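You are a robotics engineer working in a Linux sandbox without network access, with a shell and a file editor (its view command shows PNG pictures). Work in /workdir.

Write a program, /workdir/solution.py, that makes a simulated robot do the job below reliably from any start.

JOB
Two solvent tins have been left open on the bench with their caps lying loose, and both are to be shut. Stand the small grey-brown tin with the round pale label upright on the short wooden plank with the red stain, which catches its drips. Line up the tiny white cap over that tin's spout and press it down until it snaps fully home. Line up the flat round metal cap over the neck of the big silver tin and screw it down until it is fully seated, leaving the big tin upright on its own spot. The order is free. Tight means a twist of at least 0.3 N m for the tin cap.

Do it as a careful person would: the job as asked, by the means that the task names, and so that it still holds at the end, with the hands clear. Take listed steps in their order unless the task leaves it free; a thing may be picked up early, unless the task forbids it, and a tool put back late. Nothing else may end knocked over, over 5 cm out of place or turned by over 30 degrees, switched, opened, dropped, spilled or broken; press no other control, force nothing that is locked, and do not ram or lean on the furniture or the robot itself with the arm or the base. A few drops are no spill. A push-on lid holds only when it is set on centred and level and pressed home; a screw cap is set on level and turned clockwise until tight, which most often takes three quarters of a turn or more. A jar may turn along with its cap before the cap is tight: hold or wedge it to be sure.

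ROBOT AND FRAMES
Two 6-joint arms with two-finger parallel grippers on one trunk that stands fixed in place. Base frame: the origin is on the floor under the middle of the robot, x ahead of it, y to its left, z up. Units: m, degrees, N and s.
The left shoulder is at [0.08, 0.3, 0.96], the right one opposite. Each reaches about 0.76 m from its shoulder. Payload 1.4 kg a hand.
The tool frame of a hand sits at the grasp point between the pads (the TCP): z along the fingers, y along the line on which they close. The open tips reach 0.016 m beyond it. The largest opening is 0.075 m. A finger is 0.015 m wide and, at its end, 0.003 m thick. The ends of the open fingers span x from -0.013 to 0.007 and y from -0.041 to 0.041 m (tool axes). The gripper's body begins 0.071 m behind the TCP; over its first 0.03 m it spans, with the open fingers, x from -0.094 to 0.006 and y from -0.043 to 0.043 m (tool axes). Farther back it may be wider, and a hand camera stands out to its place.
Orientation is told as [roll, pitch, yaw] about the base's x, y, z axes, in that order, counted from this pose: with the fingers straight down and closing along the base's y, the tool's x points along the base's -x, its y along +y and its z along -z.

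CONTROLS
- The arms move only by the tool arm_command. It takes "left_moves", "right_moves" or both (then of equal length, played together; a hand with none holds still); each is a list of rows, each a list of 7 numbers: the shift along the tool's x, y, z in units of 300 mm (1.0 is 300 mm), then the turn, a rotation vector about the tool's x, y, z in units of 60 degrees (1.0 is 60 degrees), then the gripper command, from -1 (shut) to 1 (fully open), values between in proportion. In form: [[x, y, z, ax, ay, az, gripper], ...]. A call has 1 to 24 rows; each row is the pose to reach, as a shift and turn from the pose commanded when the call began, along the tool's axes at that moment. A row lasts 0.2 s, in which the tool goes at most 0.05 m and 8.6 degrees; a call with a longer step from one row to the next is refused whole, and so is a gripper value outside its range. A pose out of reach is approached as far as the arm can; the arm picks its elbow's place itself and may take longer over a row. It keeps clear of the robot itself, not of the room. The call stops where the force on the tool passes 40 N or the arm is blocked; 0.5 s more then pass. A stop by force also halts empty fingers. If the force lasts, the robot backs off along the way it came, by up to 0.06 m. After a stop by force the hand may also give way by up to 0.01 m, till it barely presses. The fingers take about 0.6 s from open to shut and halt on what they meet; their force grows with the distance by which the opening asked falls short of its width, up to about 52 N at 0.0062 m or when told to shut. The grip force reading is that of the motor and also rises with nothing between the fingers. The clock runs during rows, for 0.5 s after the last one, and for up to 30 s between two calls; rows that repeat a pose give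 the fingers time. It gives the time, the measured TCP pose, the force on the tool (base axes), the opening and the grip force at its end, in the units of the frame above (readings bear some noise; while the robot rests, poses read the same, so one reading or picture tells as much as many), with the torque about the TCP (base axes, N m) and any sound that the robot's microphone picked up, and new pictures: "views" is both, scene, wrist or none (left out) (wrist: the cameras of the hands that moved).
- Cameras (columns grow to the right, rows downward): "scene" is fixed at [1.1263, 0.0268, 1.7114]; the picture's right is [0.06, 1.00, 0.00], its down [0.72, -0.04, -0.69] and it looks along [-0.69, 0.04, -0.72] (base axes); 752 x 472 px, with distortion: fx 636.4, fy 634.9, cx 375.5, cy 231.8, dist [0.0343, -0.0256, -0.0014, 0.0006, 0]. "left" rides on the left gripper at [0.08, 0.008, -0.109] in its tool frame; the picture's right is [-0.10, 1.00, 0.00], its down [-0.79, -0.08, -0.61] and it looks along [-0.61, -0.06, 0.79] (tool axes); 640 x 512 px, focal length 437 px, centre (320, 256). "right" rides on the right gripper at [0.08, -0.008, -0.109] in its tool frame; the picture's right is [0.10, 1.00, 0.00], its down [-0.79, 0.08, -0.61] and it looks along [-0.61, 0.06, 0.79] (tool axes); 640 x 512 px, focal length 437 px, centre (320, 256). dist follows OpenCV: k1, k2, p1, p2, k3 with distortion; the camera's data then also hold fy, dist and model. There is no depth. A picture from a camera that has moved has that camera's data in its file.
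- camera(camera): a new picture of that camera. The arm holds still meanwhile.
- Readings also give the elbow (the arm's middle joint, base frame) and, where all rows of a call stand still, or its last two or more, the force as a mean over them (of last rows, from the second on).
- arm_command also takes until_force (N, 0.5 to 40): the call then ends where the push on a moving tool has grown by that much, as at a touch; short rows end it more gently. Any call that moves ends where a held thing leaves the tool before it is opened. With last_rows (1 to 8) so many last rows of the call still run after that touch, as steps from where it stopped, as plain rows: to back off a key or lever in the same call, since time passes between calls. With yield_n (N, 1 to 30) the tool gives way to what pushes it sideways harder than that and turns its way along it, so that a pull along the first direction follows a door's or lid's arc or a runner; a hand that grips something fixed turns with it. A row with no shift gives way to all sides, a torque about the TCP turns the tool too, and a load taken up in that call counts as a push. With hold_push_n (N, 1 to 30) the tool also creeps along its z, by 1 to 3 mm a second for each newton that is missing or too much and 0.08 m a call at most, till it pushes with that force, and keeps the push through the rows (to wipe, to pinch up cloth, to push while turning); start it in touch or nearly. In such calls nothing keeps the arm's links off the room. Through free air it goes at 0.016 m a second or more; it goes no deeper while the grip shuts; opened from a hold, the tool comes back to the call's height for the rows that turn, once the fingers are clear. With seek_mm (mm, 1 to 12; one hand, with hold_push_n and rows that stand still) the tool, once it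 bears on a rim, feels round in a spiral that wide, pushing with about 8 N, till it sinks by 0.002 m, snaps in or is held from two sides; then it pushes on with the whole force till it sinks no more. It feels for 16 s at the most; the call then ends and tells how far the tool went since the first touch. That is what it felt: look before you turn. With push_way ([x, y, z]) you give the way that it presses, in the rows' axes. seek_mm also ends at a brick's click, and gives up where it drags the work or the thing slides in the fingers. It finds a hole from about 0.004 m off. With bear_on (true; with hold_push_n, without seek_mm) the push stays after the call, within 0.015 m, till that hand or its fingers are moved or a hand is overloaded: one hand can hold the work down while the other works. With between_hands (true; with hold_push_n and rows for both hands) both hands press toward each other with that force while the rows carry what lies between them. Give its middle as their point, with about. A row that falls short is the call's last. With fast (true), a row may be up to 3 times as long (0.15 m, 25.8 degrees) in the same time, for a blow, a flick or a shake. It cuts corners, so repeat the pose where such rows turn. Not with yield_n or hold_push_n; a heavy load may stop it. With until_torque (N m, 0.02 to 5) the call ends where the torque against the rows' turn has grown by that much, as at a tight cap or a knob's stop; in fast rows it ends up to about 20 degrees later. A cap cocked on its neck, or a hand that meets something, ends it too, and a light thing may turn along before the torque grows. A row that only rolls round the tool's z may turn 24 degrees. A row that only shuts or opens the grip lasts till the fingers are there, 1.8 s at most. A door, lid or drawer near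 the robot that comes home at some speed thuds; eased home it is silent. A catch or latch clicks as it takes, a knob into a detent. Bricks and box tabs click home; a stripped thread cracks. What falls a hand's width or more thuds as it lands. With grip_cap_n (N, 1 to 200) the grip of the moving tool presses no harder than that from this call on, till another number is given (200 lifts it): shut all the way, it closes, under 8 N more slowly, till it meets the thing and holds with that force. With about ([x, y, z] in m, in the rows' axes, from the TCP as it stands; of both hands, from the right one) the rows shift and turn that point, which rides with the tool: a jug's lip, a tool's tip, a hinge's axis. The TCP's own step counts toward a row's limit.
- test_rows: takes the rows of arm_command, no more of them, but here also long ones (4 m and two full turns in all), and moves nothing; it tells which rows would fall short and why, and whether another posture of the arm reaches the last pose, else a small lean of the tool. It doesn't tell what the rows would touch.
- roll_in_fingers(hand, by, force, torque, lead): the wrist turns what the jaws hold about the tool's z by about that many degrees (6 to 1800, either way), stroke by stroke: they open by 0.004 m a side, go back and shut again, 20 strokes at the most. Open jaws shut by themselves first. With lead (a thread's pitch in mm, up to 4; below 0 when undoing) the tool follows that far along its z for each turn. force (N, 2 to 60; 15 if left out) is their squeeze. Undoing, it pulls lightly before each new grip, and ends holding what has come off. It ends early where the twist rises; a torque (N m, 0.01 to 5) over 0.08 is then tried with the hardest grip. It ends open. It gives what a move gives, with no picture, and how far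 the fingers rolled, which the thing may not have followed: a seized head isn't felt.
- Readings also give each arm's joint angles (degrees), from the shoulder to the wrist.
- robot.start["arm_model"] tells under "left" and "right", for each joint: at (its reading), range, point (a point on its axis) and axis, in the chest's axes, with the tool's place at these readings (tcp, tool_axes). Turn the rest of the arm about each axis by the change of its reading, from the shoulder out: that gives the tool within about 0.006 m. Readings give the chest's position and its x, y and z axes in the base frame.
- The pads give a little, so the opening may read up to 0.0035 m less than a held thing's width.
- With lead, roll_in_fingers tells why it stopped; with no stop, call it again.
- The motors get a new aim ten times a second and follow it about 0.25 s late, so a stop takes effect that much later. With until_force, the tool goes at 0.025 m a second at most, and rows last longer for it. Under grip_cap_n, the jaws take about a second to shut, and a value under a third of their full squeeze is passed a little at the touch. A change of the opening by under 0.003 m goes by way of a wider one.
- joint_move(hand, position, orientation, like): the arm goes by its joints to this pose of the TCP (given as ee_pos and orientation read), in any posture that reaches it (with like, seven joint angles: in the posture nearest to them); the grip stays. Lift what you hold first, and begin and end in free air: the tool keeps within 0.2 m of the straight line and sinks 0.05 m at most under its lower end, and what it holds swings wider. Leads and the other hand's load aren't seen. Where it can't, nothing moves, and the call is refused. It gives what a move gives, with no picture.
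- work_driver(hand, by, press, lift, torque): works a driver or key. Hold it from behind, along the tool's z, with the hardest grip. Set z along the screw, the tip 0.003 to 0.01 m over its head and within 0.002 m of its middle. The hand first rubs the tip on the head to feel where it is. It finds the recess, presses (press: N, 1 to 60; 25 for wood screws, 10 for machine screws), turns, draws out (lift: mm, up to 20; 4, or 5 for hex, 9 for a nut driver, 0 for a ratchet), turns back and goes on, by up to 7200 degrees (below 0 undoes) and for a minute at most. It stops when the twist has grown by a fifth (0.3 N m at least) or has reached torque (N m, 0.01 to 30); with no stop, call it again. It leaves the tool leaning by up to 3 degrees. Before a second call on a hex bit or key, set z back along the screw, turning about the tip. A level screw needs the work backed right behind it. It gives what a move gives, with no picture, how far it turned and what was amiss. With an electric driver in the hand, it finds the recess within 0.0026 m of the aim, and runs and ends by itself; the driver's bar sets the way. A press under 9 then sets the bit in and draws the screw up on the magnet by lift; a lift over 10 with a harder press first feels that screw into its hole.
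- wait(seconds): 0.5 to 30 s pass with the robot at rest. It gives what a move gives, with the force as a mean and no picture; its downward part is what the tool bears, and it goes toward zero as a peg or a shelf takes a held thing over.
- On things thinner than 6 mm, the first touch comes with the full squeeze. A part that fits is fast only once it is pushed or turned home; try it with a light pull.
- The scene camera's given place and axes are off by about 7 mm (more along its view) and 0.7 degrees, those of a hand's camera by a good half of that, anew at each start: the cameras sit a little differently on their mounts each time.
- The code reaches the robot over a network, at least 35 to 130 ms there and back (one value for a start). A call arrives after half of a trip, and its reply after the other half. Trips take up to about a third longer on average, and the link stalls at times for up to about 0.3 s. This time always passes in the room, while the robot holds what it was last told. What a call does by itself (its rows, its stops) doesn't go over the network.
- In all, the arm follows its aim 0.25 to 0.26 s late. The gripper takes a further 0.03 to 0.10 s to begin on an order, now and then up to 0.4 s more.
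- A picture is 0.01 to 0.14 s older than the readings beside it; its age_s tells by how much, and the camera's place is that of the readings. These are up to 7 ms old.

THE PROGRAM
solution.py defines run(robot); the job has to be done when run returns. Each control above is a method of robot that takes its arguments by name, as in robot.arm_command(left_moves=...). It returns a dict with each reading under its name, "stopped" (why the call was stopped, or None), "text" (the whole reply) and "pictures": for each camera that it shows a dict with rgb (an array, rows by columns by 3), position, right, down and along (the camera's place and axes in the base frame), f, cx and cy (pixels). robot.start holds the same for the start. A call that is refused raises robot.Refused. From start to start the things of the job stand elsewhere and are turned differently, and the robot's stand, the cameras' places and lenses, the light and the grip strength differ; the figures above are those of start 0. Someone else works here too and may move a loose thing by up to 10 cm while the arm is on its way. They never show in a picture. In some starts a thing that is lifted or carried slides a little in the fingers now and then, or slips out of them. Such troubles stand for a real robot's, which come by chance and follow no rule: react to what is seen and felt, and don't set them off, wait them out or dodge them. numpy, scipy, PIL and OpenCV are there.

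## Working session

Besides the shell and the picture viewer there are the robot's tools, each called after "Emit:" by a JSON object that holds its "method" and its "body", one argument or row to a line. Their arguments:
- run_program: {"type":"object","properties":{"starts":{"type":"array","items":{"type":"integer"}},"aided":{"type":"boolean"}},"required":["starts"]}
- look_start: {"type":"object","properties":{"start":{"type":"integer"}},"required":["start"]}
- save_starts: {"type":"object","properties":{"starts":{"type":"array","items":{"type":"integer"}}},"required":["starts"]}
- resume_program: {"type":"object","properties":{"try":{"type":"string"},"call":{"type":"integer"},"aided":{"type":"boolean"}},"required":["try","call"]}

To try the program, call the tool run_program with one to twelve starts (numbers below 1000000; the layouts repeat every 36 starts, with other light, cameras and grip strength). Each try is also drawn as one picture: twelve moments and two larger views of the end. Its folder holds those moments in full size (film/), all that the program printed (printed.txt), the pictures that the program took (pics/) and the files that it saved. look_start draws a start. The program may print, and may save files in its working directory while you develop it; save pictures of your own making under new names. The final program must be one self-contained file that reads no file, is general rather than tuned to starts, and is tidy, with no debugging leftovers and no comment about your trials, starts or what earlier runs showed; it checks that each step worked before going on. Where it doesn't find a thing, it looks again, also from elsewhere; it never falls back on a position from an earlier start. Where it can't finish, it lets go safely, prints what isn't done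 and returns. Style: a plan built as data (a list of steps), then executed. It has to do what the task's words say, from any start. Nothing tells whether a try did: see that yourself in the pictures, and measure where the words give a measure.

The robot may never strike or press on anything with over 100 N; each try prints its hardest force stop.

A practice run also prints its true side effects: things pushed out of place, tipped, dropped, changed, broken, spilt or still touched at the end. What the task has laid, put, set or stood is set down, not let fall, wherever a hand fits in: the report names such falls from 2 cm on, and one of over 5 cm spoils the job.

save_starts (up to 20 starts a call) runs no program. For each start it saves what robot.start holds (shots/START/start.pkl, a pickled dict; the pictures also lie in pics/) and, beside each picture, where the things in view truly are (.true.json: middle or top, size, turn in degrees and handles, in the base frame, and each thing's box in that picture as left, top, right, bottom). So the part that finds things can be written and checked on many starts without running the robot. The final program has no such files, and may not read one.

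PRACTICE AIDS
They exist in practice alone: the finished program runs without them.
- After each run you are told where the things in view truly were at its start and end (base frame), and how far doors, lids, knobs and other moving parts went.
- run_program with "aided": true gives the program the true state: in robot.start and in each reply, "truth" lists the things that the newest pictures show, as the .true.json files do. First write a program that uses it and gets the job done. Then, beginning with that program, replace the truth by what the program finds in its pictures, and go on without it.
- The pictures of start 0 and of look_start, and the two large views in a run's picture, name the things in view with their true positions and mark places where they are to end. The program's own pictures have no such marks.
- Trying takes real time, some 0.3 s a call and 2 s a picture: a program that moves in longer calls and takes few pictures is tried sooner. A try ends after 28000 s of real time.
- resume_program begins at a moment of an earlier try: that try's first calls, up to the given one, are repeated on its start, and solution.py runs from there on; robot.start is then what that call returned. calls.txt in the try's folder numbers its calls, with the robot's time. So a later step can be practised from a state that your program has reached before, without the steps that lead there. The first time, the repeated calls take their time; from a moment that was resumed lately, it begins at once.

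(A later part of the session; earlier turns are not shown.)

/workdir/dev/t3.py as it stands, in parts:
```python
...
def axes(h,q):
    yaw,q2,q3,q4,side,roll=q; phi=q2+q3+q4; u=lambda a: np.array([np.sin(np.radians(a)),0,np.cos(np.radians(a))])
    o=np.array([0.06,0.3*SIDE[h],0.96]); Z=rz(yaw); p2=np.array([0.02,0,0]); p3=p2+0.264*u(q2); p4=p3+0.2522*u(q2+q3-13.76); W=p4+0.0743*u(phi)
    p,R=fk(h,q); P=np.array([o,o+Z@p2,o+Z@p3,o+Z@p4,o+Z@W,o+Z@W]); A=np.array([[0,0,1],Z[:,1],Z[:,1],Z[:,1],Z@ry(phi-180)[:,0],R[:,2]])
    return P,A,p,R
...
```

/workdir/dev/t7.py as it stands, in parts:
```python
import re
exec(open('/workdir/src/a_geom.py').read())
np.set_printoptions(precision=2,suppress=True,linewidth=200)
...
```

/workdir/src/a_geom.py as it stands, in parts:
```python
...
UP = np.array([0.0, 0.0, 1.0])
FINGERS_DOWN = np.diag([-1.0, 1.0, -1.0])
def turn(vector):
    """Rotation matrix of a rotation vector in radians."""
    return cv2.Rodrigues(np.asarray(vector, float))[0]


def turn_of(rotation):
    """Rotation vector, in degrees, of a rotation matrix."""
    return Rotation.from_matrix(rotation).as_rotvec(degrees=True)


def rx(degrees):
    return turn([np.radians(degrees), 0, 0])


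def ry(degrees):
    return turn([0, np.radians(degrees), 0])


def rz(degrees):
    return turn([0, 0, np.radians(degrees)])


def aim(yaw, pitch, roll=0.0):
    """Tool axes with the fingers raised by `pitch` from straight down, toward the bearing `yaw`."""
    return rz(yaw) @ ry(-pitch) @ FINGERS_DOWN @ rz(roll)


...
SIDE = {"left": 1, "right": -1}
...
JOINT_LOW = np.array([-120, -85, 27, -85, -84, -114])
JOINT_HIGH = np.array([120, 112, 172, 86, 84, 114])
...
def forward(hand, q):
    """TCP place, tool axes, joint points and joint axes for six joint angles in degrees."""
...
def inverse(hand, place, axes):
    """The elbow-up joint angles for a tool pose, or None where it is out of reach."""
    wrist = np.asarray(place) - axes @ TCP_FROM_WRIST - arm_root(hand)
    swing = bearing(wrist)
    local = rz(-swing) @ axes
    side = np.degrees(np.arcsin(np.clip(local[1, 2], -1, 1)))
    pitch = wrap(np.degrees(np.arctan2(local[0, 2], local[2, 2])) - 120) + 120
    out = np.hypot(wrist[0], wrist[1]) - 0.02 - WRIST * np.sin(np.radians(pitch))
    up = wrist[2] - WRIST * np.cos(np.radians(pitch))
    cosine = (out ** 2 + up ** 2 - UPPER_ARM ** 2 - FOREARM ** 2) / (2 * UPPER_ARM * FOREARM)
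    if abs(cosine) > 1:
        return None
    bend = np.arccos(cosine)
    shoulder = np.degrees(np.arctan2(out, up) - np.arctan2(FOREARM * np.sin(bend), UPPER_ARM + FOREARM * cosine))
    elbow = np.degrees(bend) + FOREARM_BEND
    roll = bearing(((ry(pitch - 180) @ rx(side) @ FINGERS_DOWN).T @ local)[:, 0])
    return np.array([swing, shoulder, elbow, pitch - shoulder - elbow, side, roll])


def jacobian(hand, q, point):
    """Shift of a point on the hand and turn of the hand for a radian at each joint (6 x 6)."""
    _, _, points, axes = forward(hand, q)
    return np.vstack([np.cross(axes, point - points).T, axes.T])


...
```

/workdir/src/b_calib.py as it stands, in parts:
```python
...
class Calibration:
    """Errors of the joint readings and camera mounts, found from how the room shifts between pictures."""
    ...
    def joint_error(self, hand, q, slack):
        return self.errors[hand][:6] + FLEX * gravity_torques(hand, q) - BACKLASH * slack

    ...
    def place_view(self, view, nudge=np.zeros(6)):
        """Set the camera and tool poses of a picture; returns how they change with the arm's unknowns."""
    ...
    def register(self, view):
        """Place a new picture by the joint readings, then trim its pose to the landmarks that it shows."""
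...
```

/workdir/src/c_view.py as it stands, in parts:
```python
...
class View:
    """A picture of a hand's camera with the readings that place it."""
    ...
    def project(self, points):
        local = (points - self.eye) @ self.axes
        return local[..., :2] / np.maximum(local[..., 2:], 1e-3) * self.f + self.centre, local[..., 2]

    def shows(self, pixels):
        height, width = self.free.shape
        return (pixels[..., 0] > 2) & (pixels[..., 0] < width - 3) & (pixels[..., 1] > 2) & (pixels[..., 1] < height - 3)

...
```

View /workdir/pics/a.png

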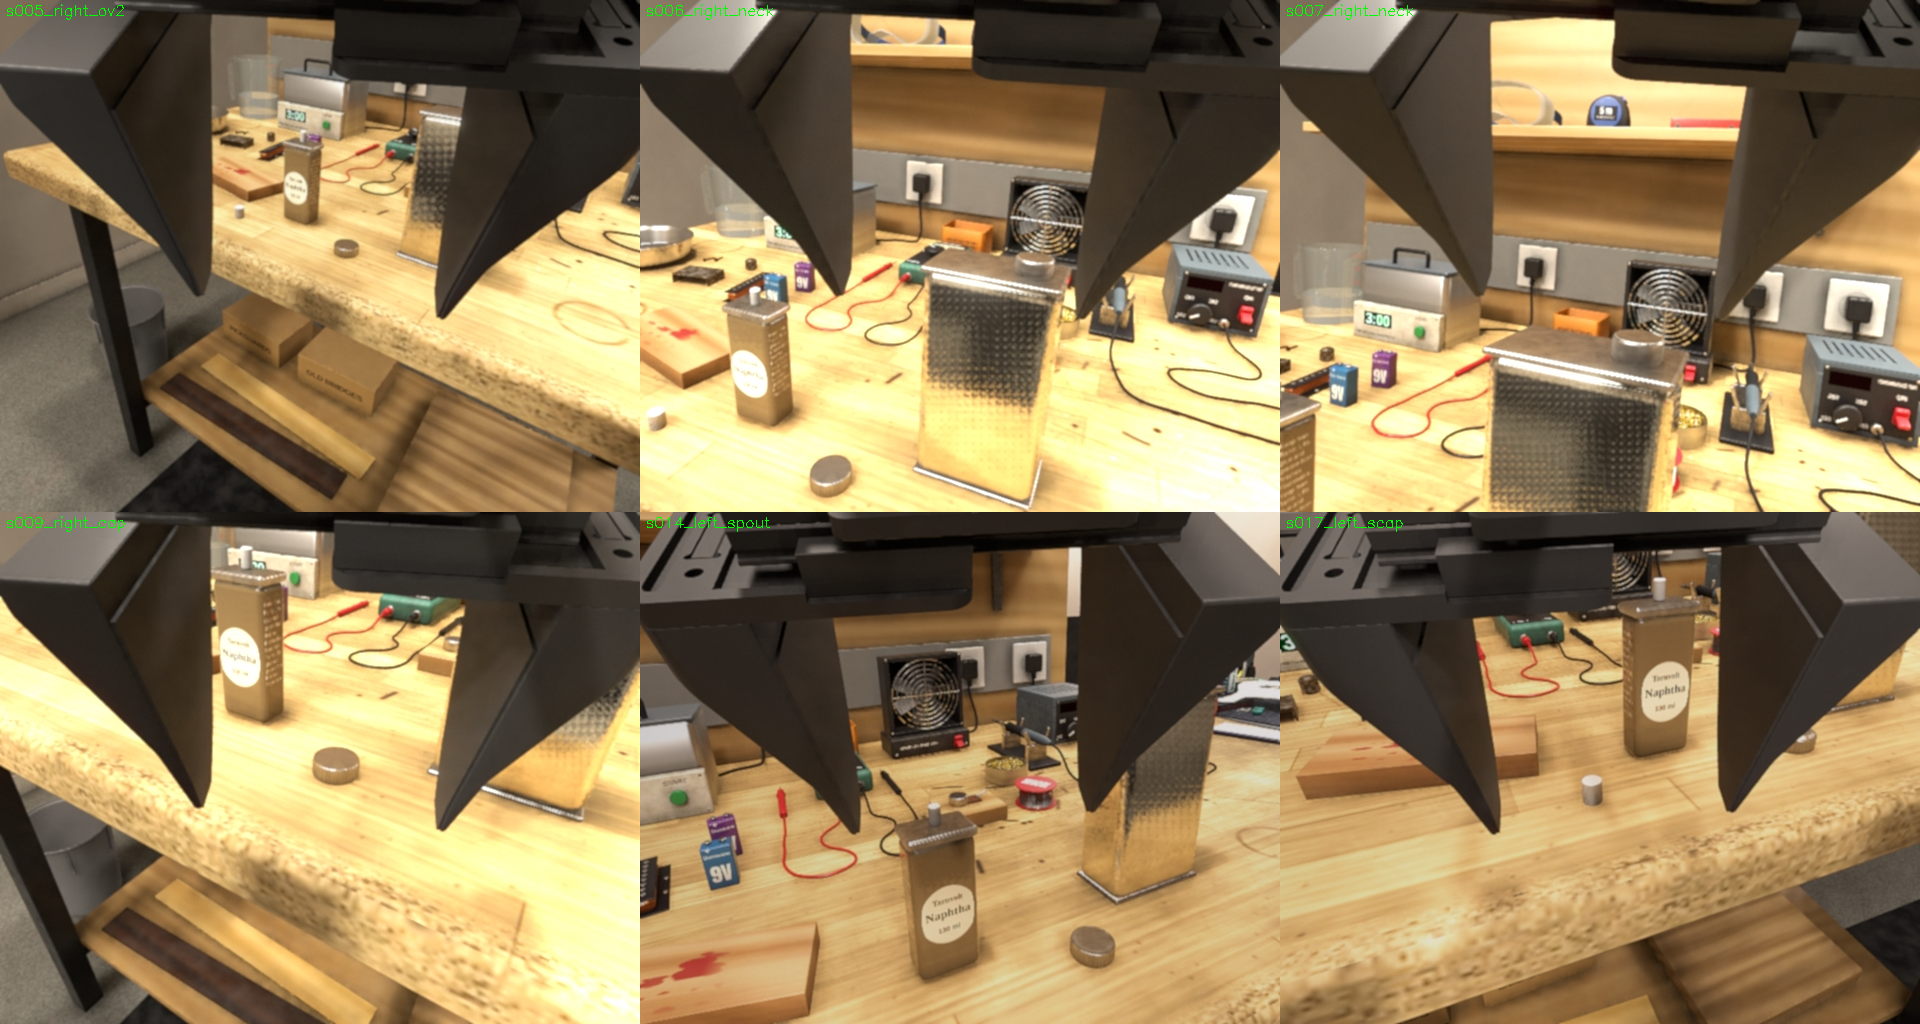

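```bash
cd /workdir; cat dev/e3.py; head -70 runs/006_start0/printed.txt | cut -c1-170
```

```text
def run(robot):
    np.set_printoptions(precision=2,suppress=True,linewidth=200)
    b=Bot(robot); h='right'
    p,R=b.pose(h); b.go(h,p+[-0.02,0,0.12],R)
    p,R=np.array([0.6,-0.36,1.08]),aim(0,62)
    b.upd(robot.joint_move(hand=h,position=list(p),orientation=list(R_to_rpy(R)))); b.cmd[h]=(p,R); b.show(h,'jm')
    def rep(tag):
        q=ik(h,*b.pose(h)); qc=ik(h,*b.cmd[h]); print(f"{b.last['t']:.1f}",tag,'q',q-q0,'err',qc-q,'dp',(b.pose(h)[0]-p)*1000,'F',b.last[h+'_contact_force'],b.last[h+'_wrist_torque'],b.last['stopped'])
    q0=ik(h,p,R); rep('start')
    for k in range(3): b.upd(robot.wait(seconds=1.0)); rep('wait')
    q=q0.copy()
    for d in [0.2]*8+[-0.2]*10+[0.2]*7:
        q=q+d; b.path(h,[fk(h,q)]); rep(f'step {d}')
    for k in range(2): b.upd(robot.wait(seconds=2.0)); rep('wait')
    for d in [3,-3,-3,3]:
        q=q+d; b.goq(h,*fk(h,q)); rep(f'step {d}')
        for k in range(2): b.upd(robot.wait(seconds=0.5)); rep('wait')
    p=np.array([0.56,-0.36,0.94]); R=aim(0,45); b.go(h,p,R); q0=ik(h,p,R); rep('low')
    b.go(h,p,R,grip=-1); b.upd(robot.wait(seconds=1.0))
    for z in np.r_[np.arange(0.93,0.87,-0.004),np.arange(0.878,0.93,0.008)]:
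        b.go(h,np.array([0.56,-0.36,z]),R); rep(f'z {z:.3f}')
    print(b.last['text'])
[2.7] jm right p[0.6026, -0.3596, 1.0755] o[0.3, -61.4, -0.6] F[6.5, -0.7, 3.3] T[0.03, 0.06, -0.02] w0.0749 g0.0 q[-8.1, 18.9, 0.0, 80.3, 19.6, 83.2, -3.6] stop=None
2.7 start q [ 0.19  0.9  -0.62  0.3  -0.43  0.3 ] err [-0.19 -0.9   0.62 -0.3   0.43 -0.3 ] dp [ 2.6  0.4 -4.5] F [6.5, -0.7, 3.3] [0.03, 0.06, -0.02] None
4.3 wait q [ 0.16  0.88 -0.6   0.29 -0.41  0.29] err [-0.16 -0.88  0.6  -0.29  0.41 -0.29] dp [ 2.5  0.2 -4.5] F [4.8, -0.2, 1.0] [0.02, 0.02, -0.05] None
6.0 wait q [ 0.16  0.88 -0.57  0.27 -0.41  0.29] err [-0.16 -0.88  0.57 -0.27  0.41 -0.29] dp [ 2.5  0.2 -4.6] F [6.2, 0.8, 2.0] [0.01, 0.02, -0.06] None
7.7 wait q [ 0.16  0.86 -0.54  0.26 -0.4   0.29] err [-0.16 -0.86  0.54 -0.26  0.4  -0.29] dp [ 2.4  0.2 -4.6] F [4.5, -0.2, 2.5] [0.0, -0.03, -0.05] None
8.5 step 0.2 q [ 0.29  0.81 -0.32  0.39 -0.44  0.32] err [-0.09 -0.61  0.52 -0.19  0.64 -0.12] dp [ 1.6  1.5 -6.3] F [3.7, -1.5, 1.3] [0.01, 0.0, -0.06] None
9.3 step 0.2 q [0.37 0.72 0.11 0.48 0.09 0.41] err [ 0.03 -0.32  0.29 -0.08  0.31 -0.01] dp [ 0.3  4.1 -9. ] F [3.2, -0.9, 0.8] [-0.05, -0.01, -0.02] None
10.2 step 0.2 q [0.42 0.77 0.18 0.48 0.25 0.47] err [ 0.18 -0.17  0.42  0.12  0.35  0.13] dp [ 0.3  5.1 -9.9] F [-1.4, -0.9, -0.9] [-0.05, -0.05, 0.01] None
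11.0 step 0.2 q [0.56 0.81 0.54 0.77 0.21 0.57] err [ 0.24 -0.01  0.26  0.03  0.59  0.23] dp [ -1.2   6.6 -14. ] F [-1.4, 0.2, -0.7] [0.0, -0.01, -0.05] None
11.8 step 0.2 q [0.64 0.81 0.68 0.88 1.09 0.78] err [ 0.36  0.19  0.32  0.12 -0.09  0.22] dp [ -1.7  10.1 -15.2] F [-2.8, -1.1, -0.8] [-0.07, -0.06, 0.0] None
12.7 step 0.2 q [0.95 0.78 1.14 0.74 1.09 0.86] err [0.25 0.42 0.06 0.46 0.11 0.34] dp [ -2.3  13.2 -18. ] F [1.4, -0.8, 1.3] [-0.07, 0.05, 0.02] None
13.5 step 0.2 q [1.28 0.99 1.02 1.15 1.17 0.93] err [0.12 0.41 0.38 0.25 0.23 0.47] dp [ -2.5  16.6 -20.3] F [-1.6, -0.5, 1.8] [-0.04, -0.01, 0.04] None
14.3 step 0.2 q [1.33 0.99 1.72 1.04 1.43 1.39] err [ 0.27  0.61 -0.12  0.56  0.17  0.21] dp [ -4.   18.4 -25.1] F [1.2, -0.7, 2.8] [-0.02, 0.04, 0.01] None
15.2 step -0.2 q [1.3  1.04 1.59 1.22 1.34 1.31] err [ 0.1   0.36 -0.19  0.18  0.06  0.09] dp [ -4.1  17.8 -25.2] F [-7.0, -0.3, -2.2] [-0.02, -0.07, 0.02] None
16.0 step -0.2 q [1.27 1.05 1.46 1.34 1.36 1.3 ] err [-0.07  0.15 -0.26 -0.14 -0.16 -0.1 ] dp [ -4.1  17.6 -24.7] F [-5.2, -0.2, -4.8] [0.02, -0.12, 0.01] None
17.1 step -0.2 q [0.99 1.01 1.18 1.26 1.07 1.02] err [ 0.01 -0.01 -0.18 -0.26 -0.07 -0.02] dp [ -3.4  13.8 -22.1] F [2.8, 0.2, 0.7] [-0.01, 0.11, -0.1] None
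17.9 step -0.2 q [1.09 0.99 1.05 1.31 0.83 0.82] err [-0.29 -0.19 -0.25 -0.51 -0.03 -0.02] dp [ -3.2  13.8 -21.1] F [2.9, -0.5, -0.1] [0.03, 0.06, 0.07] None
18.7 step -0.2 q [0.98 0.98 1.09 0.78 0.64 0.81] err [-0.38 -0.38 -0.49 -0.18 -0.04 -0.21] dp [ -1.9  12.1 -19.6] F [-3.1, 0.5, -2.7] [0.03, -0.02, -0.01] None
19.6 step -0.2 q [0.75 0.98 0.63 0.73 0.46 0.69] err [-0.35 -0.58 -0.23 -0.33 -0.06 -0.29] dp [ -0.8   9.1 -16. ] F [3.7, 0.0, 0.3] [0.07, 0.1, 0.04] None
20.4 step -0.2 q [0.4  0.95 0.58 0.71 0.49 0.63] err [-0.2  -0.75 -0.38 -0.51 -0.29 -0.43] dp [ -1.    5.9 -15.3] F [3.9, 0.6, 0.0] [0.09, 0.14, -0.02] None
21.3 step -0.2 q [ 0.31  0.94 -0.13  0.61  0.19  0.22] err [-0.31 -0.94  0.13 -0.61 -0.19 -0.22] dp [ 0.9  3.6 -9.6] F [6.2, -0.7, 1.4] [0.02, 0.1, 0.06] None
22.2 step -0.2 q [-0.12  0.66 -0.08  0.25  0.32  0.13] err [-0.08 -0.86 -0.12 -0.45 -0.52 -0.33] dp [ 0.8 -0.2 -6.2] F [3.2, -0.1, -0.1] [0.01, 0.07, -0.01] None
23.0 step -0.2 q [-0.23  0.61 -0.06  0.04 -0.14 -0.19] err [-0.17 -1.01 -0.34 -0.44 -0.26 -0.21] dp [ 1.  -2.9 -5.3] F [0.0, -0.1, -2.4] [0.03, 0.05, 0.01] None
23.9 step 0.2 q [-0.2   0.5  -0.17  0.08  0.04 -0.19] err [-0.   -0.7  -0.03 -0.28 -0.24 -0.01] dp [ 1.  -2.1 -3.5] F [-1.5, 0.1, -2.6] [0.01, -0.01, 0.01] None
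24.7 step 0.2 q [ 0.04  0.5  -0.1  -0.   -0.1  -0.17] err [-0.04 -0.5   0.1   0.    0.1   0.17] dp [ 1.3 -0.2 -3.8] F [3.6, -1.0, 0.9] [-0.04, 0.06, 0.02] None
25.6 step 0.2 q [ 0.03  0.56  0.31 -0.05  0.15  0.01] err [ 0.17 -0.36 -0.11  0.25  0.05  0.19] dp [ 0.6  0.6 -7.3] F [-4.5, 0.6, -2.1] [0.01, -0.1, -0.11] None
26.5 step 0.2 q [ 0.16  0.5   0.43 -0.11  0.27  0.21] err [ 0.24 -0.1  -0.03  0.51  0.13  0.19] dp [ 0.5  2.4 -7.5] F [3.5, -2.0, 2.4] [-0.05, 0.07, 0.01] None
27.3 step 0.2 q [0.38 0.46 0.69 0.49 0.45 0.33] err [ 0.22  0.14 -0.09  0.11  0.15  0.27] dp [ -1.6   5.4 -11. ] F [-2.6, -0.3, -1.6] [-0.03, -0.06, 0.0] None
28.1 step 0.2 q [0.59 0.52 0.84 0.47 0.46 0.46] err [ 0.21  0.28 -0.04  0.33  0.34  0.34] dp [ -1.6   7.6 -12.7] F [3.3, -1.2, 2.1] [-0.02, 0.04, -0.02] None
29.0 step 0.2 q [0.88 0.62 0.78 0.94 0.59 0.55] err [0.12 0.38 0.22 0.06 0.41 0.45] dp [ -2.3  10.8 -14.6] F [0.3, -0.6, 1.0] [-0.03, 0.04, 0.03] None
31.6 wait q [0.9  0.61 0.84 0.89 0.57 0.56] err [0.1  0.39 0.16 0.11 0.43 0.44] dp [ -2.3  11.  -14.8] F [0.3, -0.1, 1.9] [0.0, 0.0, -0.03] None
34.2 wait q [0.91 0.58 0.92 0.84 0.56 0.57] err [0.09 0.42 0.08 0.16 0.44 0.43] dp [ -2.4  11.1 -15. ] F [0.4, -0.8, 1.5] [0.0, 0.01, -0.01] None
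35.3 step 3 q [3.76 3.5  3.61 3.69 3.73 3.64] err [0.24 0.5  0.39 0.31 0.27 0.36] dp [-13.8  50.3 -68.4] F [4.1, -0.8, 3.1] [-0.07, -0.01, 0.02] None
36.4 wait q [3.76 3.48 3.72 3.6  3.73 3.64] err [0.24 0.52 0.28 0.4  0.27 0.36] dp [-13.9  50.3 -68.8] F [0.8, 0.3, 2.1] [-0.08, -0.03, -0.04] None
37.5 wait q [3.77 3.55 3.59 3.76 3.72 3.65] err [0.23 0.45 0.41 0.24 0.28 0.35] dp [-13.9  50.4 -68.9] F [0.5, -0.1, 1.6] [-0.08, -0.05, -0.02] None
38.6 step -3 q [1.06 1.69 1.63 1.44 1.52 1.17] err [-0.06 -0.69 -0.63 -0.44 -0.52 -0.17] dp [ -4.   15.9 -32.1] F [5.8, -0.5, 0.6] [0.09, 0.1, 0.05] None
39.7 wait q [1.   1.64 1.64 1.19 1.46 1.11] err [-0.   -0.64 -0.64 -0.19 -0.46 -0.11] dp [ -3.4  15.1 -30.9] F [0.8, 0.2, -1.0] [0.06, 0.03, 0.02] None
40.9 wait q [0.99 1.65 1.61 1.22 1.47 1.1 ] err [ 0.01 -0.65 -0.61 -0.22 -0.47 -0.1 ] dp [ -3.4  15.  -30.8] F [1.4, 0.6, -1.0] [0.06, 0.07, 0.0] None
41.9 step -3 q [-1.94 -1.19 -1.92 -1.03 -1.71 -1.86] err [-0.06 -0.81 -0.08 -0.97 -0.29 -0.14] dp [  0.8 -25.3  29.2] F [0.4, 0.5, -2.0] [0.07, 0.06, 0.03] None
43.0 wait q [-1.96 -1.21 -1.93 -1.1  -1.68 -1.85] err [-0.04 -0.79 -0.07 -0.9  -0.32 -0.15] dp [  0.9 -25.4  29.7] F [0.7, 1.1, -2.0] [0.05, 0.01, 0.0] None
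44.1 wait q [-1.98 -1.22 -1.98 -1.03 -1.67 -1.85] err [-0.02 -0.78 -0.02 -0.97 -0.33 -0.15] dp [  0.8 -25.5  30. ] F [-0.9, -0.4, -2.2] [0.04, 0.06, 0.01] None
45.2 step 3 q [0.67 0.33 0.79 0.23 0.81 0.5 ] err [0.33 0.67 0.21 0.77 0.19 0.5 ] dp [-1.1  9.3 -9.7] F [4.0, -1.3, 2.4] [-0.03, -0.02, 0.0] None
46.3 wait q [0.66 0.37 0.83 0.26 0.82 0.48] err [0.34 0.63 0.17 0.74 0.18 0.52] dp [ -1.2   9.2 -10.4] F [-1.0, -0.1, 1.0] [-0.03, -0.02, -0.04] None
47.4 wait q [0.66 0.34 0.88 0.23 0.82 0.48] err [0.34 0.66 0.12 0.77 0.18 0.52] dp [ -1.3   9.2 -10.5] F [-0.7, 0.0, 0.4] [-0.07, -0.09, 0.0] None
48.9 low q [ 0.23 -0.39 -0.79  0.58  0.05  0.36] err [-0.23  0.39  0.79 -0.58 -0.05 -0.36] dp [1.9 2.2 7.2] F [2.6, 0.6, 2.1] [0.07, 0.07, 0.0] None
52.6 z 0.930 q [ 0.06 -0.06  1.04 -1.56  0.24  0.17] err [-0.06  0.64  0.49 -0.55 -0.24 -0.17] dp [ 0.8  1.3 -2.6] F [2.1, 0.2, 2.6] [0.04, 0.15, -0.01] None
53.4 z 0.926 q [ 0.09  0.24  1.75 -2.37  0.2   0.17] err [-0.09  0.59  0.37 -0.58 -0.2  -0.17] dp [ 0.2  1.5 -7.9] F [-3.7, 0.7, 1.0] [0.03, 0.08, 0.02] None
54.2 z 0.922 q [ 0.09  0.55  2.1  -3.13  0.22  0.18] err [-0.09  0.55  0.59 -0.66 -0.22 -0.18] dp [  1.    1.4 -11. ] F [2.3, 0.3, 2.8] [0.03, 0.11, 0.03] None
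55.1 z 0.918 q [ 0.12  0.78  2.8  -4.06  0.19  0.21] err [-0.12  0.6   0.45 -0.56 -0.19 -0.21] dp [  0.8   1.7 -15.3] F [0.2, 0.1, 3.2] [0.04, 0.09, 0.03] None
55.9 z 0.914 q [ 0.04  1.2   3.16 -4.85  0.25  0.15] err [-0.04  0.46  0.62 -0.61 -0.25 -0.15] dp [  1.4   1.  -19.4] F [2.3, 0.7, 3.8] [0.01, 0.11, -0.04] None
56.8 z 0.910 q [ 0.12  1.29  3.65 -5.52  0.21  0.21] err [-0.12  0.67  0.67 -0.76 -0.21 -0.21] dp [  1.4   1.6 -21.7] F [0.4, -0.2, 3.9] [0.01, 0.16, 0.03] None
57.6 z 0.906 q [ 0.14  1.32  3.66 -5.57  0.09  0.23] err [-0.14  0.96  1.18 -1.54 -0.09 -0.23] dp [  1.5   1.5 -21.9] F [-0.1, -0.8, 6.3] [-0.04, 0.08, -0.01] None
58.4 z 0.902 q [ 0.14  1.31  3.8  -5.81  0.1   0.24] err [-0.14  1.29  1.53 -2.13 -0.1  -0.24] dp [  1.6   1.5 -22.2] F [0.1, -0.5, 7.4] [-0.05, 0.11, 0.0] None
59.3 z 0.898 q [ 0.09  1.18  4.24 -6.41  0.17  0.23] err [-0.09  1.76  1.58 -2.35 -0.17 -0.23] dp [  1.6   1.2 -22.5] F [-1.5, -0.3, 9.4] [-0.07, 0.12, 0.03] None
60.1 z 0.894 q [ 0.08  1.14  4.4  -6.64  0.18  0.24] err [-0.08  2.14  1.89 -2.94 -0.18 -0.24] dp [  1.6   1.2 -22.7] F [-3.0, 0.3, 10.4] [-0.06, 0.16, 0.0] None
61.0 z 0.890 q [ 0.03  1.02  4.83 -7.23  0.32  0.16] err [-0.03  2.62  1.92 -3.16 -0.32 -0.16] dp [  1.6   1.1 -23. ] F [-4.1, 0.7, 12.7] [-0.07, 0.13, 0.0] None
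61.8 z 0.886 q [ 0.03  0.84  5.27 -7.79  0.35  0.19] err [-0.03  3.17  1.93 -3.41 -0.35 -0.19] dp [  1.5   1.2 -23. ] F [-5.3, 0.7, 12.1] [-0.05, 0.15, -0.02] None
62.6 z 0.882 q [ 0.02  0.77  5.59 -8.24  0.38  0.21] err [-0.02  3.62  2.04 -3.78 -0.38 -0.21] dp [  1.5   1.2 -23.4] F [-7.5, 1.0, 14.6] [-0.06, 0.07, 0.02] None
63.5 z 0.878 q [-0.01  0.72  5.91 -8.71  0.41  0.21] err [ 0.01  4.06  2.13 -4.12 -0.41 -0.21] dp [  1.5   1.1 -23.9] F [-9.7, 1.4, 15.7] [-0.07, 0.17, 0.0] None
64.3 z 0.874 q [-0.02  0.64  6.22 -9.14  0.44  0.23] err [ 0.02  4.54  2.23 -4.49 -0.44 -0.23] dp [  1.5   1.1 -24.2] F [-10.2, 2.4, 16.9] [-0.05, 0.18, -0.02] None
65.1 z 0.870 q [-0.05  0.45  6.8  -9.92  0.51  0.24] err [ 0.05  5.14  2.05 -4.51 -0.51 -0.24] dp [  1.4   1.  -24.4] F [-10.2, 0.5, 17.8] [-0.02, 0.26, 0.04] None
66.0 z 0.878 q [-0.05  0.37  6.79 -9.85  0.43  0.31] err [ 0.05  4.41  1.25 -2.98 -0.43 -0.31] dp [  1.2   0.9 -23.9] F [-12.4, 0.9, 12.7] [-0.05, 0.04, -0.05] None
66.8 z 0.886 q [-0.03  0.33  6.66 -9.58  0.41  0.31] err [ 0.03  3.68  0.54 -1.63 -0.41 -0.31] dp [  1.    1.  -23.4] F [-12.8, 1.7, 8.9] [-0.06, -0.02, -0.04] None
67.6 z 0.894 q [-0.    0.4   6.2  -8.88  0.46  0.3 ] err [ 0.    2.88  0.09 -0.7  -0.46 -0.3 ] dp [  0.9   1.4 -22.7] F [-10.3, 2.0, 6.2] [-0.02, 0.07, 0.01] None
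68.5 z 0.902 q [ 0.14  0.63  5.39 -7.79  0.48  0.28] err [-0.14  1.97 -0.05 -0.14 -0.48 -0.28] dp [  1.2   2.7 -22. ] F [-4.2, 0.3, 3.3] [0.04, 0.13, 0.03] None
69.3 z 0.910 q [-0.02  0.62  4.86 -6.57  0.28  0.23] err [ 0.02  1.34 -0.54  0.28 -0.28 -0.23] dp [ -0.6   0.9 -21.5] F [-6.2, 1.8, -0.7] [0.04, -0.14, 0.0] None
70.2 z 0.918 q [ 0.04  0.65  3.75 -4.78  0.27  0.21] err [-0.04  0.72 -0.51  0.16 -0.27 -0.21] dp [ -1.3   1.5 -18.8] F [-4.6, 1.0, -2.3] [0.05, -0.08, 0.01] None
71.0 z 0.926 q [ 0.07  0.62  2.6  -3.2   0.31  0.18] err [-0.07  0.21 -0.49  0.25 -0.31 -0.18] dp [ -1.2   1.8 -14.8] F [-2.5, 0.3, -1.3] [0.06, -0.04, 0.03] None
t: 71.0
left_ee_pos: [0.3952, 0.3, 0.889]
```

```bash
cd /workdir; cat > dev/lib.py <<'E'
import glob,pickle,time,sys,json,os
for _f in sorted(glob.glob('/workdir/src/[a-w]_*.py')): exec(compile(open(_f).read(),_f,'exec'))
np.set_printoptions(precision=2,suppress=True,linewidth=200)
def rpy_to_R(o): return rz(o[2])@ry(o[1])@rx(o[0])@FINGERS_DOWN
def mk(d,prev=None):
    h=d['cam']; q=inverse(h,np.array(d[h+'_ee_pos']),rpy_to_R(d[h+'_orientation']))
    return View(h,d['pic'],q,np.tanh((inverse(h,*d['cmd'][h])-q)/0.1),d[h+'_grip_width'])
def tile(ims,cols,out='/workdir/pics/a.png'):
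    ims=list(ims)
    while len(ims)%cols: ims.append(ims[0]*0)
    cv2.imwrite(out,np.vstack([np.hstack(ims[i:i+cols]) for i in range(0,len(ims),cols)]))
E
cat > dev/t9.py <<'E'
exec(open('/workdir/dev/lib.py').read())
rng=np.random.default_rng(0); cal=Calibration()
pic=dict(rgb=np.zeros((512,640,3),np.uint8),f=437,cx=320,cy=256)
V={h:View(h,pic,None,np.zeros(6),0.075) for h in SIDE}
G=np.array([[x,y,z] for x in np.arange(.45,.76,.05) for y in np.arange(-.35,.46,.05) for z in (0.91,1.02,1.08) if z<1 or (.5<x<.72 and (-.35<y<-.05 if z>1.05 else -.15<y<.2))])
def info(h,q,tcp=False):
    v=V[h]; v.q=q; A=cal.place_view(v); M=np.zeros((6,29)); f=0 if h=='left' else 12; M[:,f:f+12]=A
    e=(v.tcp if tcp else v.eye)-[.55,0,.95]; M[:3,24:27]=np.eye(3); M[:3,27]=np.cross(UP,e); M[5,27]=1; M[:3,28]=e
    if tcp: M[:,f:f+6]=np.radians(jacobian(h,q,v.tcp)); M[:,f+6:f+12]=0
    return M
C=[]
while len(C)<1200:
    P=(round(rng.uniform(.28,.56),2),round(rng.uniform(.1,.42),2),round(rng.uniform(1.0,1.28),2),5*rng.integers(-13,6),5*rng.integers(3,12),int(rng.choice([0,0,0,-30,30,-60,60,-80,80])))
    if P[0]>.37 and P[2]<1.14: continue
    N=np.zeros((29,29)); cov=np.zeros(len(G)); ok=True; fill=0
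    for h,s in SIDE.items():
        q=inverse(h,[P[0],s*P[1],P[2]],aim(s*P[3],P[4],s*P[5]))
        if q is None or (q<JOINT_LOW+3).any() or (q>JOINT_HIGH-3).any() or q[1]<-35 or q[2]>140: ok=False;break
        M=info(h,q)/JITTER[:,None]; v=V[h]
        if v.eye[1]*s<0.07 or v.eye[2]<1.13 and v.eye[0]>.37: ok=False;break
        px,d=v.project(G); sh=v.shows(px)&(d>0); ii=np.int32(px[sh]); sh[sh]=v.free[ii[:,1],ii[:,0]]>0
        u=G-v.eye; L=np.linalg.norm(u,axis=1); cov+=sh*np.minimum(1,.4/L)**2*np.minimum(1,-u[:,2]/L/.5).clip(0)
        yy,xx=np.mgrid[8:512:16,8:640:16]; fr=v.free[yy,xx]>0; r=np.c_[(xx[fr]-320)/437,(yy[fr]-256)/437,np.ones(fr.sum())]@v.axes.T
        hit=v.eye+r*((.9-v.eye[2])/np.minimum(r[:,2],-1e-3))[:,None]; fill=((hit[:,0]>.47)&(hit[:,0]<1.1)&(abs(hit[:,1])<.7)).mean()
        if fill<.55: ok=False;break
        N+=M.T@M
    if ok: C.append((P,N,cov,fill))
W=[info('left',inverse('left',p,aim(y,t)),True) for p,y,t in (([.55,.08,.91],-25,45),([.6,0,1.03],-28,58),([.62,.3,.99],0,55))]+[info('right',inverse('right',p,aim(y,t)),True) for p,y,t in (([.56,-.1,.91],22,55),([.62,-.22,1.08],-20,65),([.62,-.22,1.08],40,65))]
P0=np.diag(np.r_[ERROR_SPREAD,ERROR_SPREAD,[1]*5]**-2.)
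def cost(S,show=False):
    K=np.linalg.inv(P0+sum(C[i][1] for i in S)); e=np.sqrt(np.mean([np.trace((w@K@w.T)[:3,:3]) for w in W]))*1000
    cov=sum(C[i][2] for i in S); c=np.mean(1/(cov+.5))
    if show: print('err',e,'cov',np.percentile(cov,[0,5,50]),np.sqrt(np.diag(K))[:12])
    return e/1.5+c*3
for n in (8,9):
    S=list(range(n)); best=cost(S)
    for sweep in range(4):
        for k in range(n):
            for i in range(len(C)):
                if i in S: continue
                T=S[:k]+[i]+S[k+1:]; c=cost(T)
                if c<best: best,S=c,T
    cost(S,True)
    for i in S: P=C[i][0]; print(tuple(float(x) for x in P),round(C[i][3],2),inverse('left',P[:3],aim(*P[3:])))
E
time python3 dev/t9.py
```

```text
err 0.603775027964112 cov [1.17 2.17 5.25] [0.07 0.1  0.19 0.12 0.04 0.29 0.2  0.65 0.48 0.03 0.03 0.29]
(0.36, 0.33, 1.07, -40.0, 50.0, -30.0) 0.58 [ 25.6   -8.4  100.41  61.79 -44.24  24.79]
(0.54, 0.16, 1.15, -45.0, 55.0, 80.0) 0.56 [-12.28  10.52  74.88  44.37 -26.28 100.23]
(0.43, 0.22, 1.14, 25.0, 50.0, 80.0) 0.59 [-31.63   6.65  75.6   64.51  39.77  35.7 ]
(0.45, 0.12, 1.21, -10.0, 45.0, 80.0) 0.57 [-36.75  21.29  36.21  80.74  18.56  60.39]
(0.46, 0.21, 1.14, 0.0, 35.0, -60.0) 0.64 [ -9.13  10.64  62.03  72.68   5.22 -67.5 ]
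(0.55, 0.31, 1.16, -35.0, 55.0, 80.0) 0.61 [  7.96  11.63  70.18  51.92 -33.94 108.11]
(0.37, 0.31, 1.07, -35.0, 35.0, -80.0) 0.55 [ 20.22  -3.11  94.1   67.24 -28.11 -30.29]
(0.29, 0.11, 1.18, -35.0, 40.0, -30.0) 0.62 [-35.45  -8.    70.25  77.75   0.29 -30.34]
err 0.5792021879833246 cov [1.31 2.68 5.98] [0.07 0.1  0.2  0.12 0.04 0.29 0.19 0.65 0.43 0.03 0.03 0.29]
(0.36, 0.33, 1.07, -40.0, 50.0, -30.0) 0.58 [ 25.6   -8.4  100.41  61.79 -44.24  24.79]
(0.54, 0.16, 1.15, -45.0, 55.0, 80.0) 0.56 [-12.28  10.52  74.88  44.37 -26.28 100.23]
(0.43, 0.22, 1.14, 25.0, 50.0, 80.0) 0.59 [-31.63   6.65  75.6   64.51  39.77  35.7 ]
(0.45, 0.12, 1.21, -10.0, 45.0, 80.0) 0.57 [-36.75  21.29  36.21  80.74  18.56  60.39]
(0.37, 0.29, 1.11, -45.0, 35.0, -80.0) 0.58 [ 16.74   3.03  78.05  80.58 -30.35 -23.27]
(0.55, 0.31, 1.16, -35.0, 55.0, 80.0) 0.61 [  7.96  11.63  70.18  51.92 -33.94 108.11]
(0.37, 0.21, 1.11, 5.0, 30.0, 0.0) 0.72 [-19.49   0.81  75.17  76.31  11.96 -21.53]
(0.29, 0.11, 1.18, -35.0, 40.0, -30.0) 0.62 [-35.45  -8.    70.25  77.75   0.29 -30.34]
(0.52, 0.18, 1.14, 5.0, 45.0, -80.0) 0.62 [-14.1   11.35  69.56  55.72  13.38 -93.76]
real	1m3.640s
user	1m1.915s
sys	0m1.150s
```

```bash
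cd /workdir; python3 - <<'E'
s=open('dev/t9.py').read()
s=s.replace("C=[]\n","""HP=np.array([[x,y,.016] for x in(-.013,.007) for y in(-.041,.041)]+[[x,y,z] for x in(-.094,.006) for y in(-.055,.055) for z in(-.071,-.11)]+[[.1,y,z] for y in(-.025,.025) for z in(-.09,-.13)]+[[-.044+a,b,-.17] for a,b in((.045,0),(-.045,0),(0,.045),(0,-.045))])
def safe(q):
    p,R=forward('left',q)[:2]; X=p+HP@R.T
    return (X[X[:,0]>.46,2]>1.13).all() and X[:,2].min()>.98 and X[:,1].min()>.055
C=[]
""").replace("        M=info(h,q)/JITTER","        if s>0 and not safe(q): ok=False;break\n        M=info(h,q)/JITTER").replace("for n in (8,9)","for n in (9,)").replace("<1200","<900")
s=s[:s.index("    for i in S: P=")]+'''
import itertools
Q=[inverse('left',C[i][0][:3],aim(*C[i][0][3:])) for i in S]+[inverse('left',[.34,.3,1.03],aim(0,15))]
D=np.array([[np.abs(a-b).max()+np.linalg.norm(a-b)*.3+1000*(not all(safe(a+(b-a)*t) for t in np.linspace(0,1,15))) for a in Q] for b in Q])
o=min(itertools.permutations(range(n)),key=lambda o:D[n,o[0]]+sum(D[a,b] for a,b in zip(o,o[1:]))+D[o[-1],n]*.5)
prev=n
for k in o: P=C[S[k]][0]; print(tuple(float(x) for x in P),round(C[S[k]][3],2),Q[k],D[prev,k]); prev=k
'''
open('dev/t9.py','w').write(s)
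E
time python3 dev/t9.py
```

```text
err 0.6085395596884974 cov [1.3  2.41 5.93] [0.06 0.09 0.17 0.11 0.04 0.29 0.2  0.65 0.45 0.03 0.03 0.29]
(0.36, 0.33, 1.07, -40.0, 50.0, -30.0) 0.58 [ 25.6   -8.4  100.41  61.79 -44.24  24.79] 61.8164764746417
(0.37, 0.31, 1.07, -35.0, 35.0, -80.0) 0.55 [ 20.22  -3.11  94.1   67.24 -28.11 -30.29] 72.6277996930387
(0.38, 0.13, 1.15, -65.0, 40.0, -80.0) 0.62 [-10.78  11.73  60.92  81.21 -31.43 -33.25] 48.167338397050315
(0.46, 0.21, 1.14, 0.0, 35.0, -60.0) 0.64 [ -9.13  10.64  62.03  72.68   5.22 -67.5 ] 51.93600759812754
(0.29, 0.15, 1.14, 5.0, 40.0, 0.0) 0.62 [-44.83  -9.4   79.35  81.63  29.42 -42.22] 52.88293327845862
(0.46, 0.4, 1.16, -20.0, 50.0, 80.0) 0.59 [ 20.51  -2.42  81.86  58.38 -29.84 108.77] 203.9665573666406
(0.43, 0.22, 1.14, 25.0, 50.0, 80.0) 0.59 [-31.63   6.65  75.6   64.51  39.77  35.7 ] 107.36440759151125
(0.49, 0.2, 1.2, -20.0, 40.0, 80.0) 0.62 [-18.34  21.46  35.67  82.87  -1.07  81.27] 68.95293415801481
(0.54, 0.13, 1.19, -30.0, 50.0, 80.0) 0.61 [-22.56  22.08  46.33  61.83  -5.7   84.8 ] 28.447670252809594
real	0m54.847s
user	0m52.168s
sys	0m0.908s
```

```bash
cd /workdir; python3 - <<'E'
s=open('src/a_geom.py').read()
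s=s.replace('''"""The elbow-up joint angles for a tool pose, or None where it is out of reach."""''','''"""The elbow-up joint angles for a tool pose; out of reach they lie beyond the joints' ranges."""''')
s=s.replace('''    if abs(cosine) > 1:
        return None
    bend = np.arccos(cosine)
''','''    bend = np.arccos(np.clip(cosine, -1, 1))
''')
s=s.replace('''def jacobian(hand''','''def margin(q):
    """Degrees left to the nearest end of a joint's range."""
    return float(min((q - JOINT_LOW).min(), (JOINT_HIGH - q).min()))


def jacobian(hand''')
open('src/a_geom.py','w').write(s)
E
cat > src/e_arm.py <<'E'


# ---------------------------------------------------------------- moving the arms

STIFFNESS = np.array([80.0, 80.0, 80.0, 10.0, 10.0, 10.0])  # N m per radian of lag at each joint
WIDEST = 0.075


class Trouble(Exception):
    """A step did not go as planned."""


def between(start, end, share):
    """The pose at a share of the straight way between two poses."""
    return (start[0] + share * (end[0] - start[0]),
            turn(share * np.radians(turn_of(end[1] @ start[1].T))) @ start[1])


class Arm:
    """One arm, told where to go in true poses and corrected by its readings."""

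    def __init__(self, rig, hand):
        self.rig, self.hand = rig, hand
        self.read(rig.robot.start)
        self.command = self.q.copy()
        self.slack = np.zeros(6)
        self.grip = 1.0
        self.lead = np.zeros(6)  # how far the command has to lie beyond the wanted joint angles
        self.goal = self.pose()

    def read(self, reply):
        roll, pitch, yaw = reply[self.hand + "_orientation"]
        self.q = inverse(self.hand, reply[self.hand + "_ee_pos"], rz(yaw) @ ry(pitch) @ rx(roll) @ FINGERS_DOWN)
        self.opening = reply[self.hand + "_grip_width"]
        self.posture = reply[self.hand + "_joint angles"]

    def pose(self):
        return forward(self.hand, self.q + self.rig.calibration.joint_error(self.hand, self.q, self.slack))[:2]

    def joints_for(self, pose):
        q = inverse(self.hand, *pose)
        return q - self.rig.calibration.joint_error(self.hand, q, self.slack)

    def give(self, pose, force, point, twist=0.0):
        """The lag of the joints at which a point of the hand presses with a force and twists about the vertical."""
        return np.degrees(jacobian(self.hand, inverse(self.hand, *pose), point).T @ np.r_[force, 0, 0, twist] / STIFFNESS)

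    def rows(self, path):
        place, axes = forward(self.hand, self.command)[:2]
        poses = [forward(self.hand, q)[:2] for q in path]
        return [np.r_[(to - place) @ axes / 0.3, turn_of(axes.T @ to_axes) / 60, self.grip].tolist()
                for to, to_axes in poses]

    def pace(self, path, speed):
        """Cut a list of joint angles into rows; at speed 1 they are nearly as long as a row may be."""
        steps = []
        for start, end in zip([self.command] + path, path):
            here, there = forward(self.hand, start), forward(self.hand, end)
            length = max(np.linalg.norm(there[0] - here[0]) / 0.03, np.linalg.norm(turn_of(there[1] @ here[1].T)) / 7,
                         np.abs(end - start).max() / 6)
            steps += list(np.linspace(start, end, max(1, int(np.ceil(length / speed))) + 1)[1:])
        return steps

    def play(self, path, speed=1.0, **options):
        self.rig.play({self: self.pace(path, speed)}, **options)

    def follow(self, poses, speed=0.5, extra=0.0):
        """Go through true poses; `extra` is a lag of the joints on top, to press with."""
        path = [self.joints_for(pose) + self.lead + extra for pose in poses]
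        if min(margin(q) for q in path) < -3:
            raise Trouble(f"the {self.hand} arm does not reach there")
        self.goal = poses[-1]
        self.play(path, speed)

    def line(self, place, axes=None, speed=0.5):
        end = np.asarray(place, float), self.goal[1] if axes is None else axes
        count = int(max(np.linalg.norm(end[0] - self.goal[0]) / 0.03, np.linalg.norm(turn_of(end[1] @ self.goal[1].T)) / 7) / speed) + 1
        self.follow([between(self.goal, end, (k + 1) / count) for k in range(count)], speed * 1.5)

    def swing(self, place, axes, speed=0.8):
        self.lead = np.zeros(6)
        self.follow([(np.asarray(place, float), axes)], speed)

    def trim(self, gain=0.7):
        """Take a share of the present lag into the lead; the hand must be free."""
        self.lead = np.clip(self.lead + gain * (self.joints_for(self.goal) - self.q), -1.5, 1.5)

    def settle(self, across=0.001, height=0.0015, tries=8):
        for _ in range(tries):
            miss = self.pose()[0] - self.goal[0]
            if np.hypot(*miss[:2]) < across and abs(miss[2]) < height:
                break
            self.trim()
            self.follow([self.goal])

    def open_to(self, width, force=None):
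        self.grip = float(np.clip(2 * width / WIDEST - 1, -1, 1))
        self.play([self.command] * (1 if force is None else 4), **({} if force is None else {"grip_cap_n": force}))

    def look(self):
        picture = self.rig.call(self.rig.robot.camera, camera=self.hand)["pictures"][self.hand]
        view = View(self.hand, picture, self.q, self.slack, self.opening)
        self.rig.calibration.register(view)
        return view

    def anchor(self, q):
        """Go to joint angles by a call that names the pose outright, so that the command is known again."""
        place, axes = forward(self.hand, q)[:2]
        self.command = q
        self.rig.call(self.rig.robot.joint_move, hand=self.hand, position=place.tolist(), like=self.posture,
                      orientation=Rotation.from_matrix(axes @ FINGERS_DOWN).as_euler("xyz", degrees=True).tolist())
        self.goal = self.pose()


class Rig:
    """The robot with its two arms."""

    def __init__(self, robot):
        self.robot = robot
        self.calibration = Calibration()
        self.arms = {hand: Arm(self, hand) for hand in SIDE}

    def call(self, control, **arguments):
        reply = control(**arguments)
        for arm in self.arms.values():
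            arm.read(reply)
            arm.slack = np.tanh((arm.command - arm.q) / 0.1)
        return reply

    def play(self, paths, **options):
        """Run rows of joint angles on one arm or on both at once."""
        length = max(len(path) for path in paths.values())
        for first in range(0, length, 24):
            parts = {arm: (path + path[-1:] * length)[first:min(first + 24, length)] for arm, path in paths.items()}
            moves = {arm.hand + "_moves": arm.rows(part) for arm, part in parts.items()}
            for arm, part in parts.items():
                arm.command = part[-1]
            stopped = self.call(self.robot.arm_command, views="none", **moves, **options)["stopped"]
            if stopped:
                for arm in paths:
                    arm.command, arm.goal, arm.lead = arm.q.copy(), arm.pose(), np.zeros(6)
                raise Trouble(f"a move was stopped: {stopped}")
E
cat > src/f_survey.py <<'E'


# ---------------------------------------------------------------- looking round

# Poses of the left hand (x, y, z, yaw, pitch, roll); the right hand mirrors them.
REST = (0.30, 0.32, 1.10, 0, 30, 0)
SURVEY = [(0.36, 0.33, 1.07, -40, 50, -30), (0.37, 0.31, 1.07, -35, 35, -80), (0.38, 0.13, 1.15, -65, 40, -80),
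          (0.46, 0.21, 1.14, 0, 35, -60), (0.29, 0.15, 1.14, 5, 40, 0), (0.43, 0.22, 1.14, 25, 50, 80),
          (0.54, 0.13, 1.19, -30, 50, 80), (0.49, 0.20, 1.20, -20, 40, 80), (0.46, 0.40, 1.16, -20, 50, 80)]


def mirrored(hand, x, y, z, yaw, pitch, roll):
    side = SIDE[hand]
    return np.array([x, side * y, z]), aim(side * yaw, pitch, side * roll)


def raise_arms(rig):
    for arm in rig.arms.values():
        arm.line(arm.goal[0] + [-0.02, 0, 0.12], speed=1.0)
        arm.anchor(inverse(arm.hand, *mirrored(arm.hand, *REST)))


def survey(rig, poses):
    views = []
    for pose in poses + [REST]:
        for arm in rig.arms.values():
            arm.goal = mirrored(arm.hand, *pose)
        rig.play({arm: arm.pace([arm.joints_for(arm.goal)] * 2, 1.0) for arm in rig.arms.values()})
        if pose is not REST:
            views += [arm.look() for arm in rig.arms.values()]
    return views
E
cat > dev/d.py <<'E'


import pickle, os, time
np.set_printoptions(precision=2,suppress=True,linewidth=200)
def vdump(v):
    return {k:x for k,x in v.__dict__.items() if k in ('hand','q','slack','opening','f','centre','eye','axes','tcp','tool_axes')}|{'png':cv2.imencode('.png',v.rgb)[1]}
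def vload(d):
    v=View(d['hand'],dict(rgb=cv2.imdecode(d['png'],1),f=d['f'],cx=d['centre'][0]+.5,cy=d['centre'][1]+.5),d['q'],d['slack'],d['opening'])
    for k in ('eye','axes','tcp','tool_axes'): setattr(v,k,d[k])
    return v
E
cat > dev/e5.py <<'E'
def run(robot):
    rig=Rig(robot); raise_arms(rig); V=survey(rig,SURVEY)
    pickle.dump([vdump(v) for v in V],open('survey.pkl','wb'))
E
cat > mk.sh <<'E'
#!/bin/bash
cd /workdir; cat src/[a-w]_*.py dev/d.py "$@" > solution.py; python3 -m py_compile solution.py
E
chmod +x mk.sh; ./mk.sh dev/e5.py; echo "exec(open('/workdir/dev/d.py').read())" >> dev/lib.py
python3 - <<'E'
exec(open('/workdir/dev/lib.py').read())
print(inverse('left',*mirrored('left',*REST)))
E
df -h /workdir | tail -1; du -sh runs
```

```text
[  5.85 -18.31  93.77  74.67  -2.92   5.07]
/dev/vda        252G  1.8G   80G   3% /
208M	runs
```

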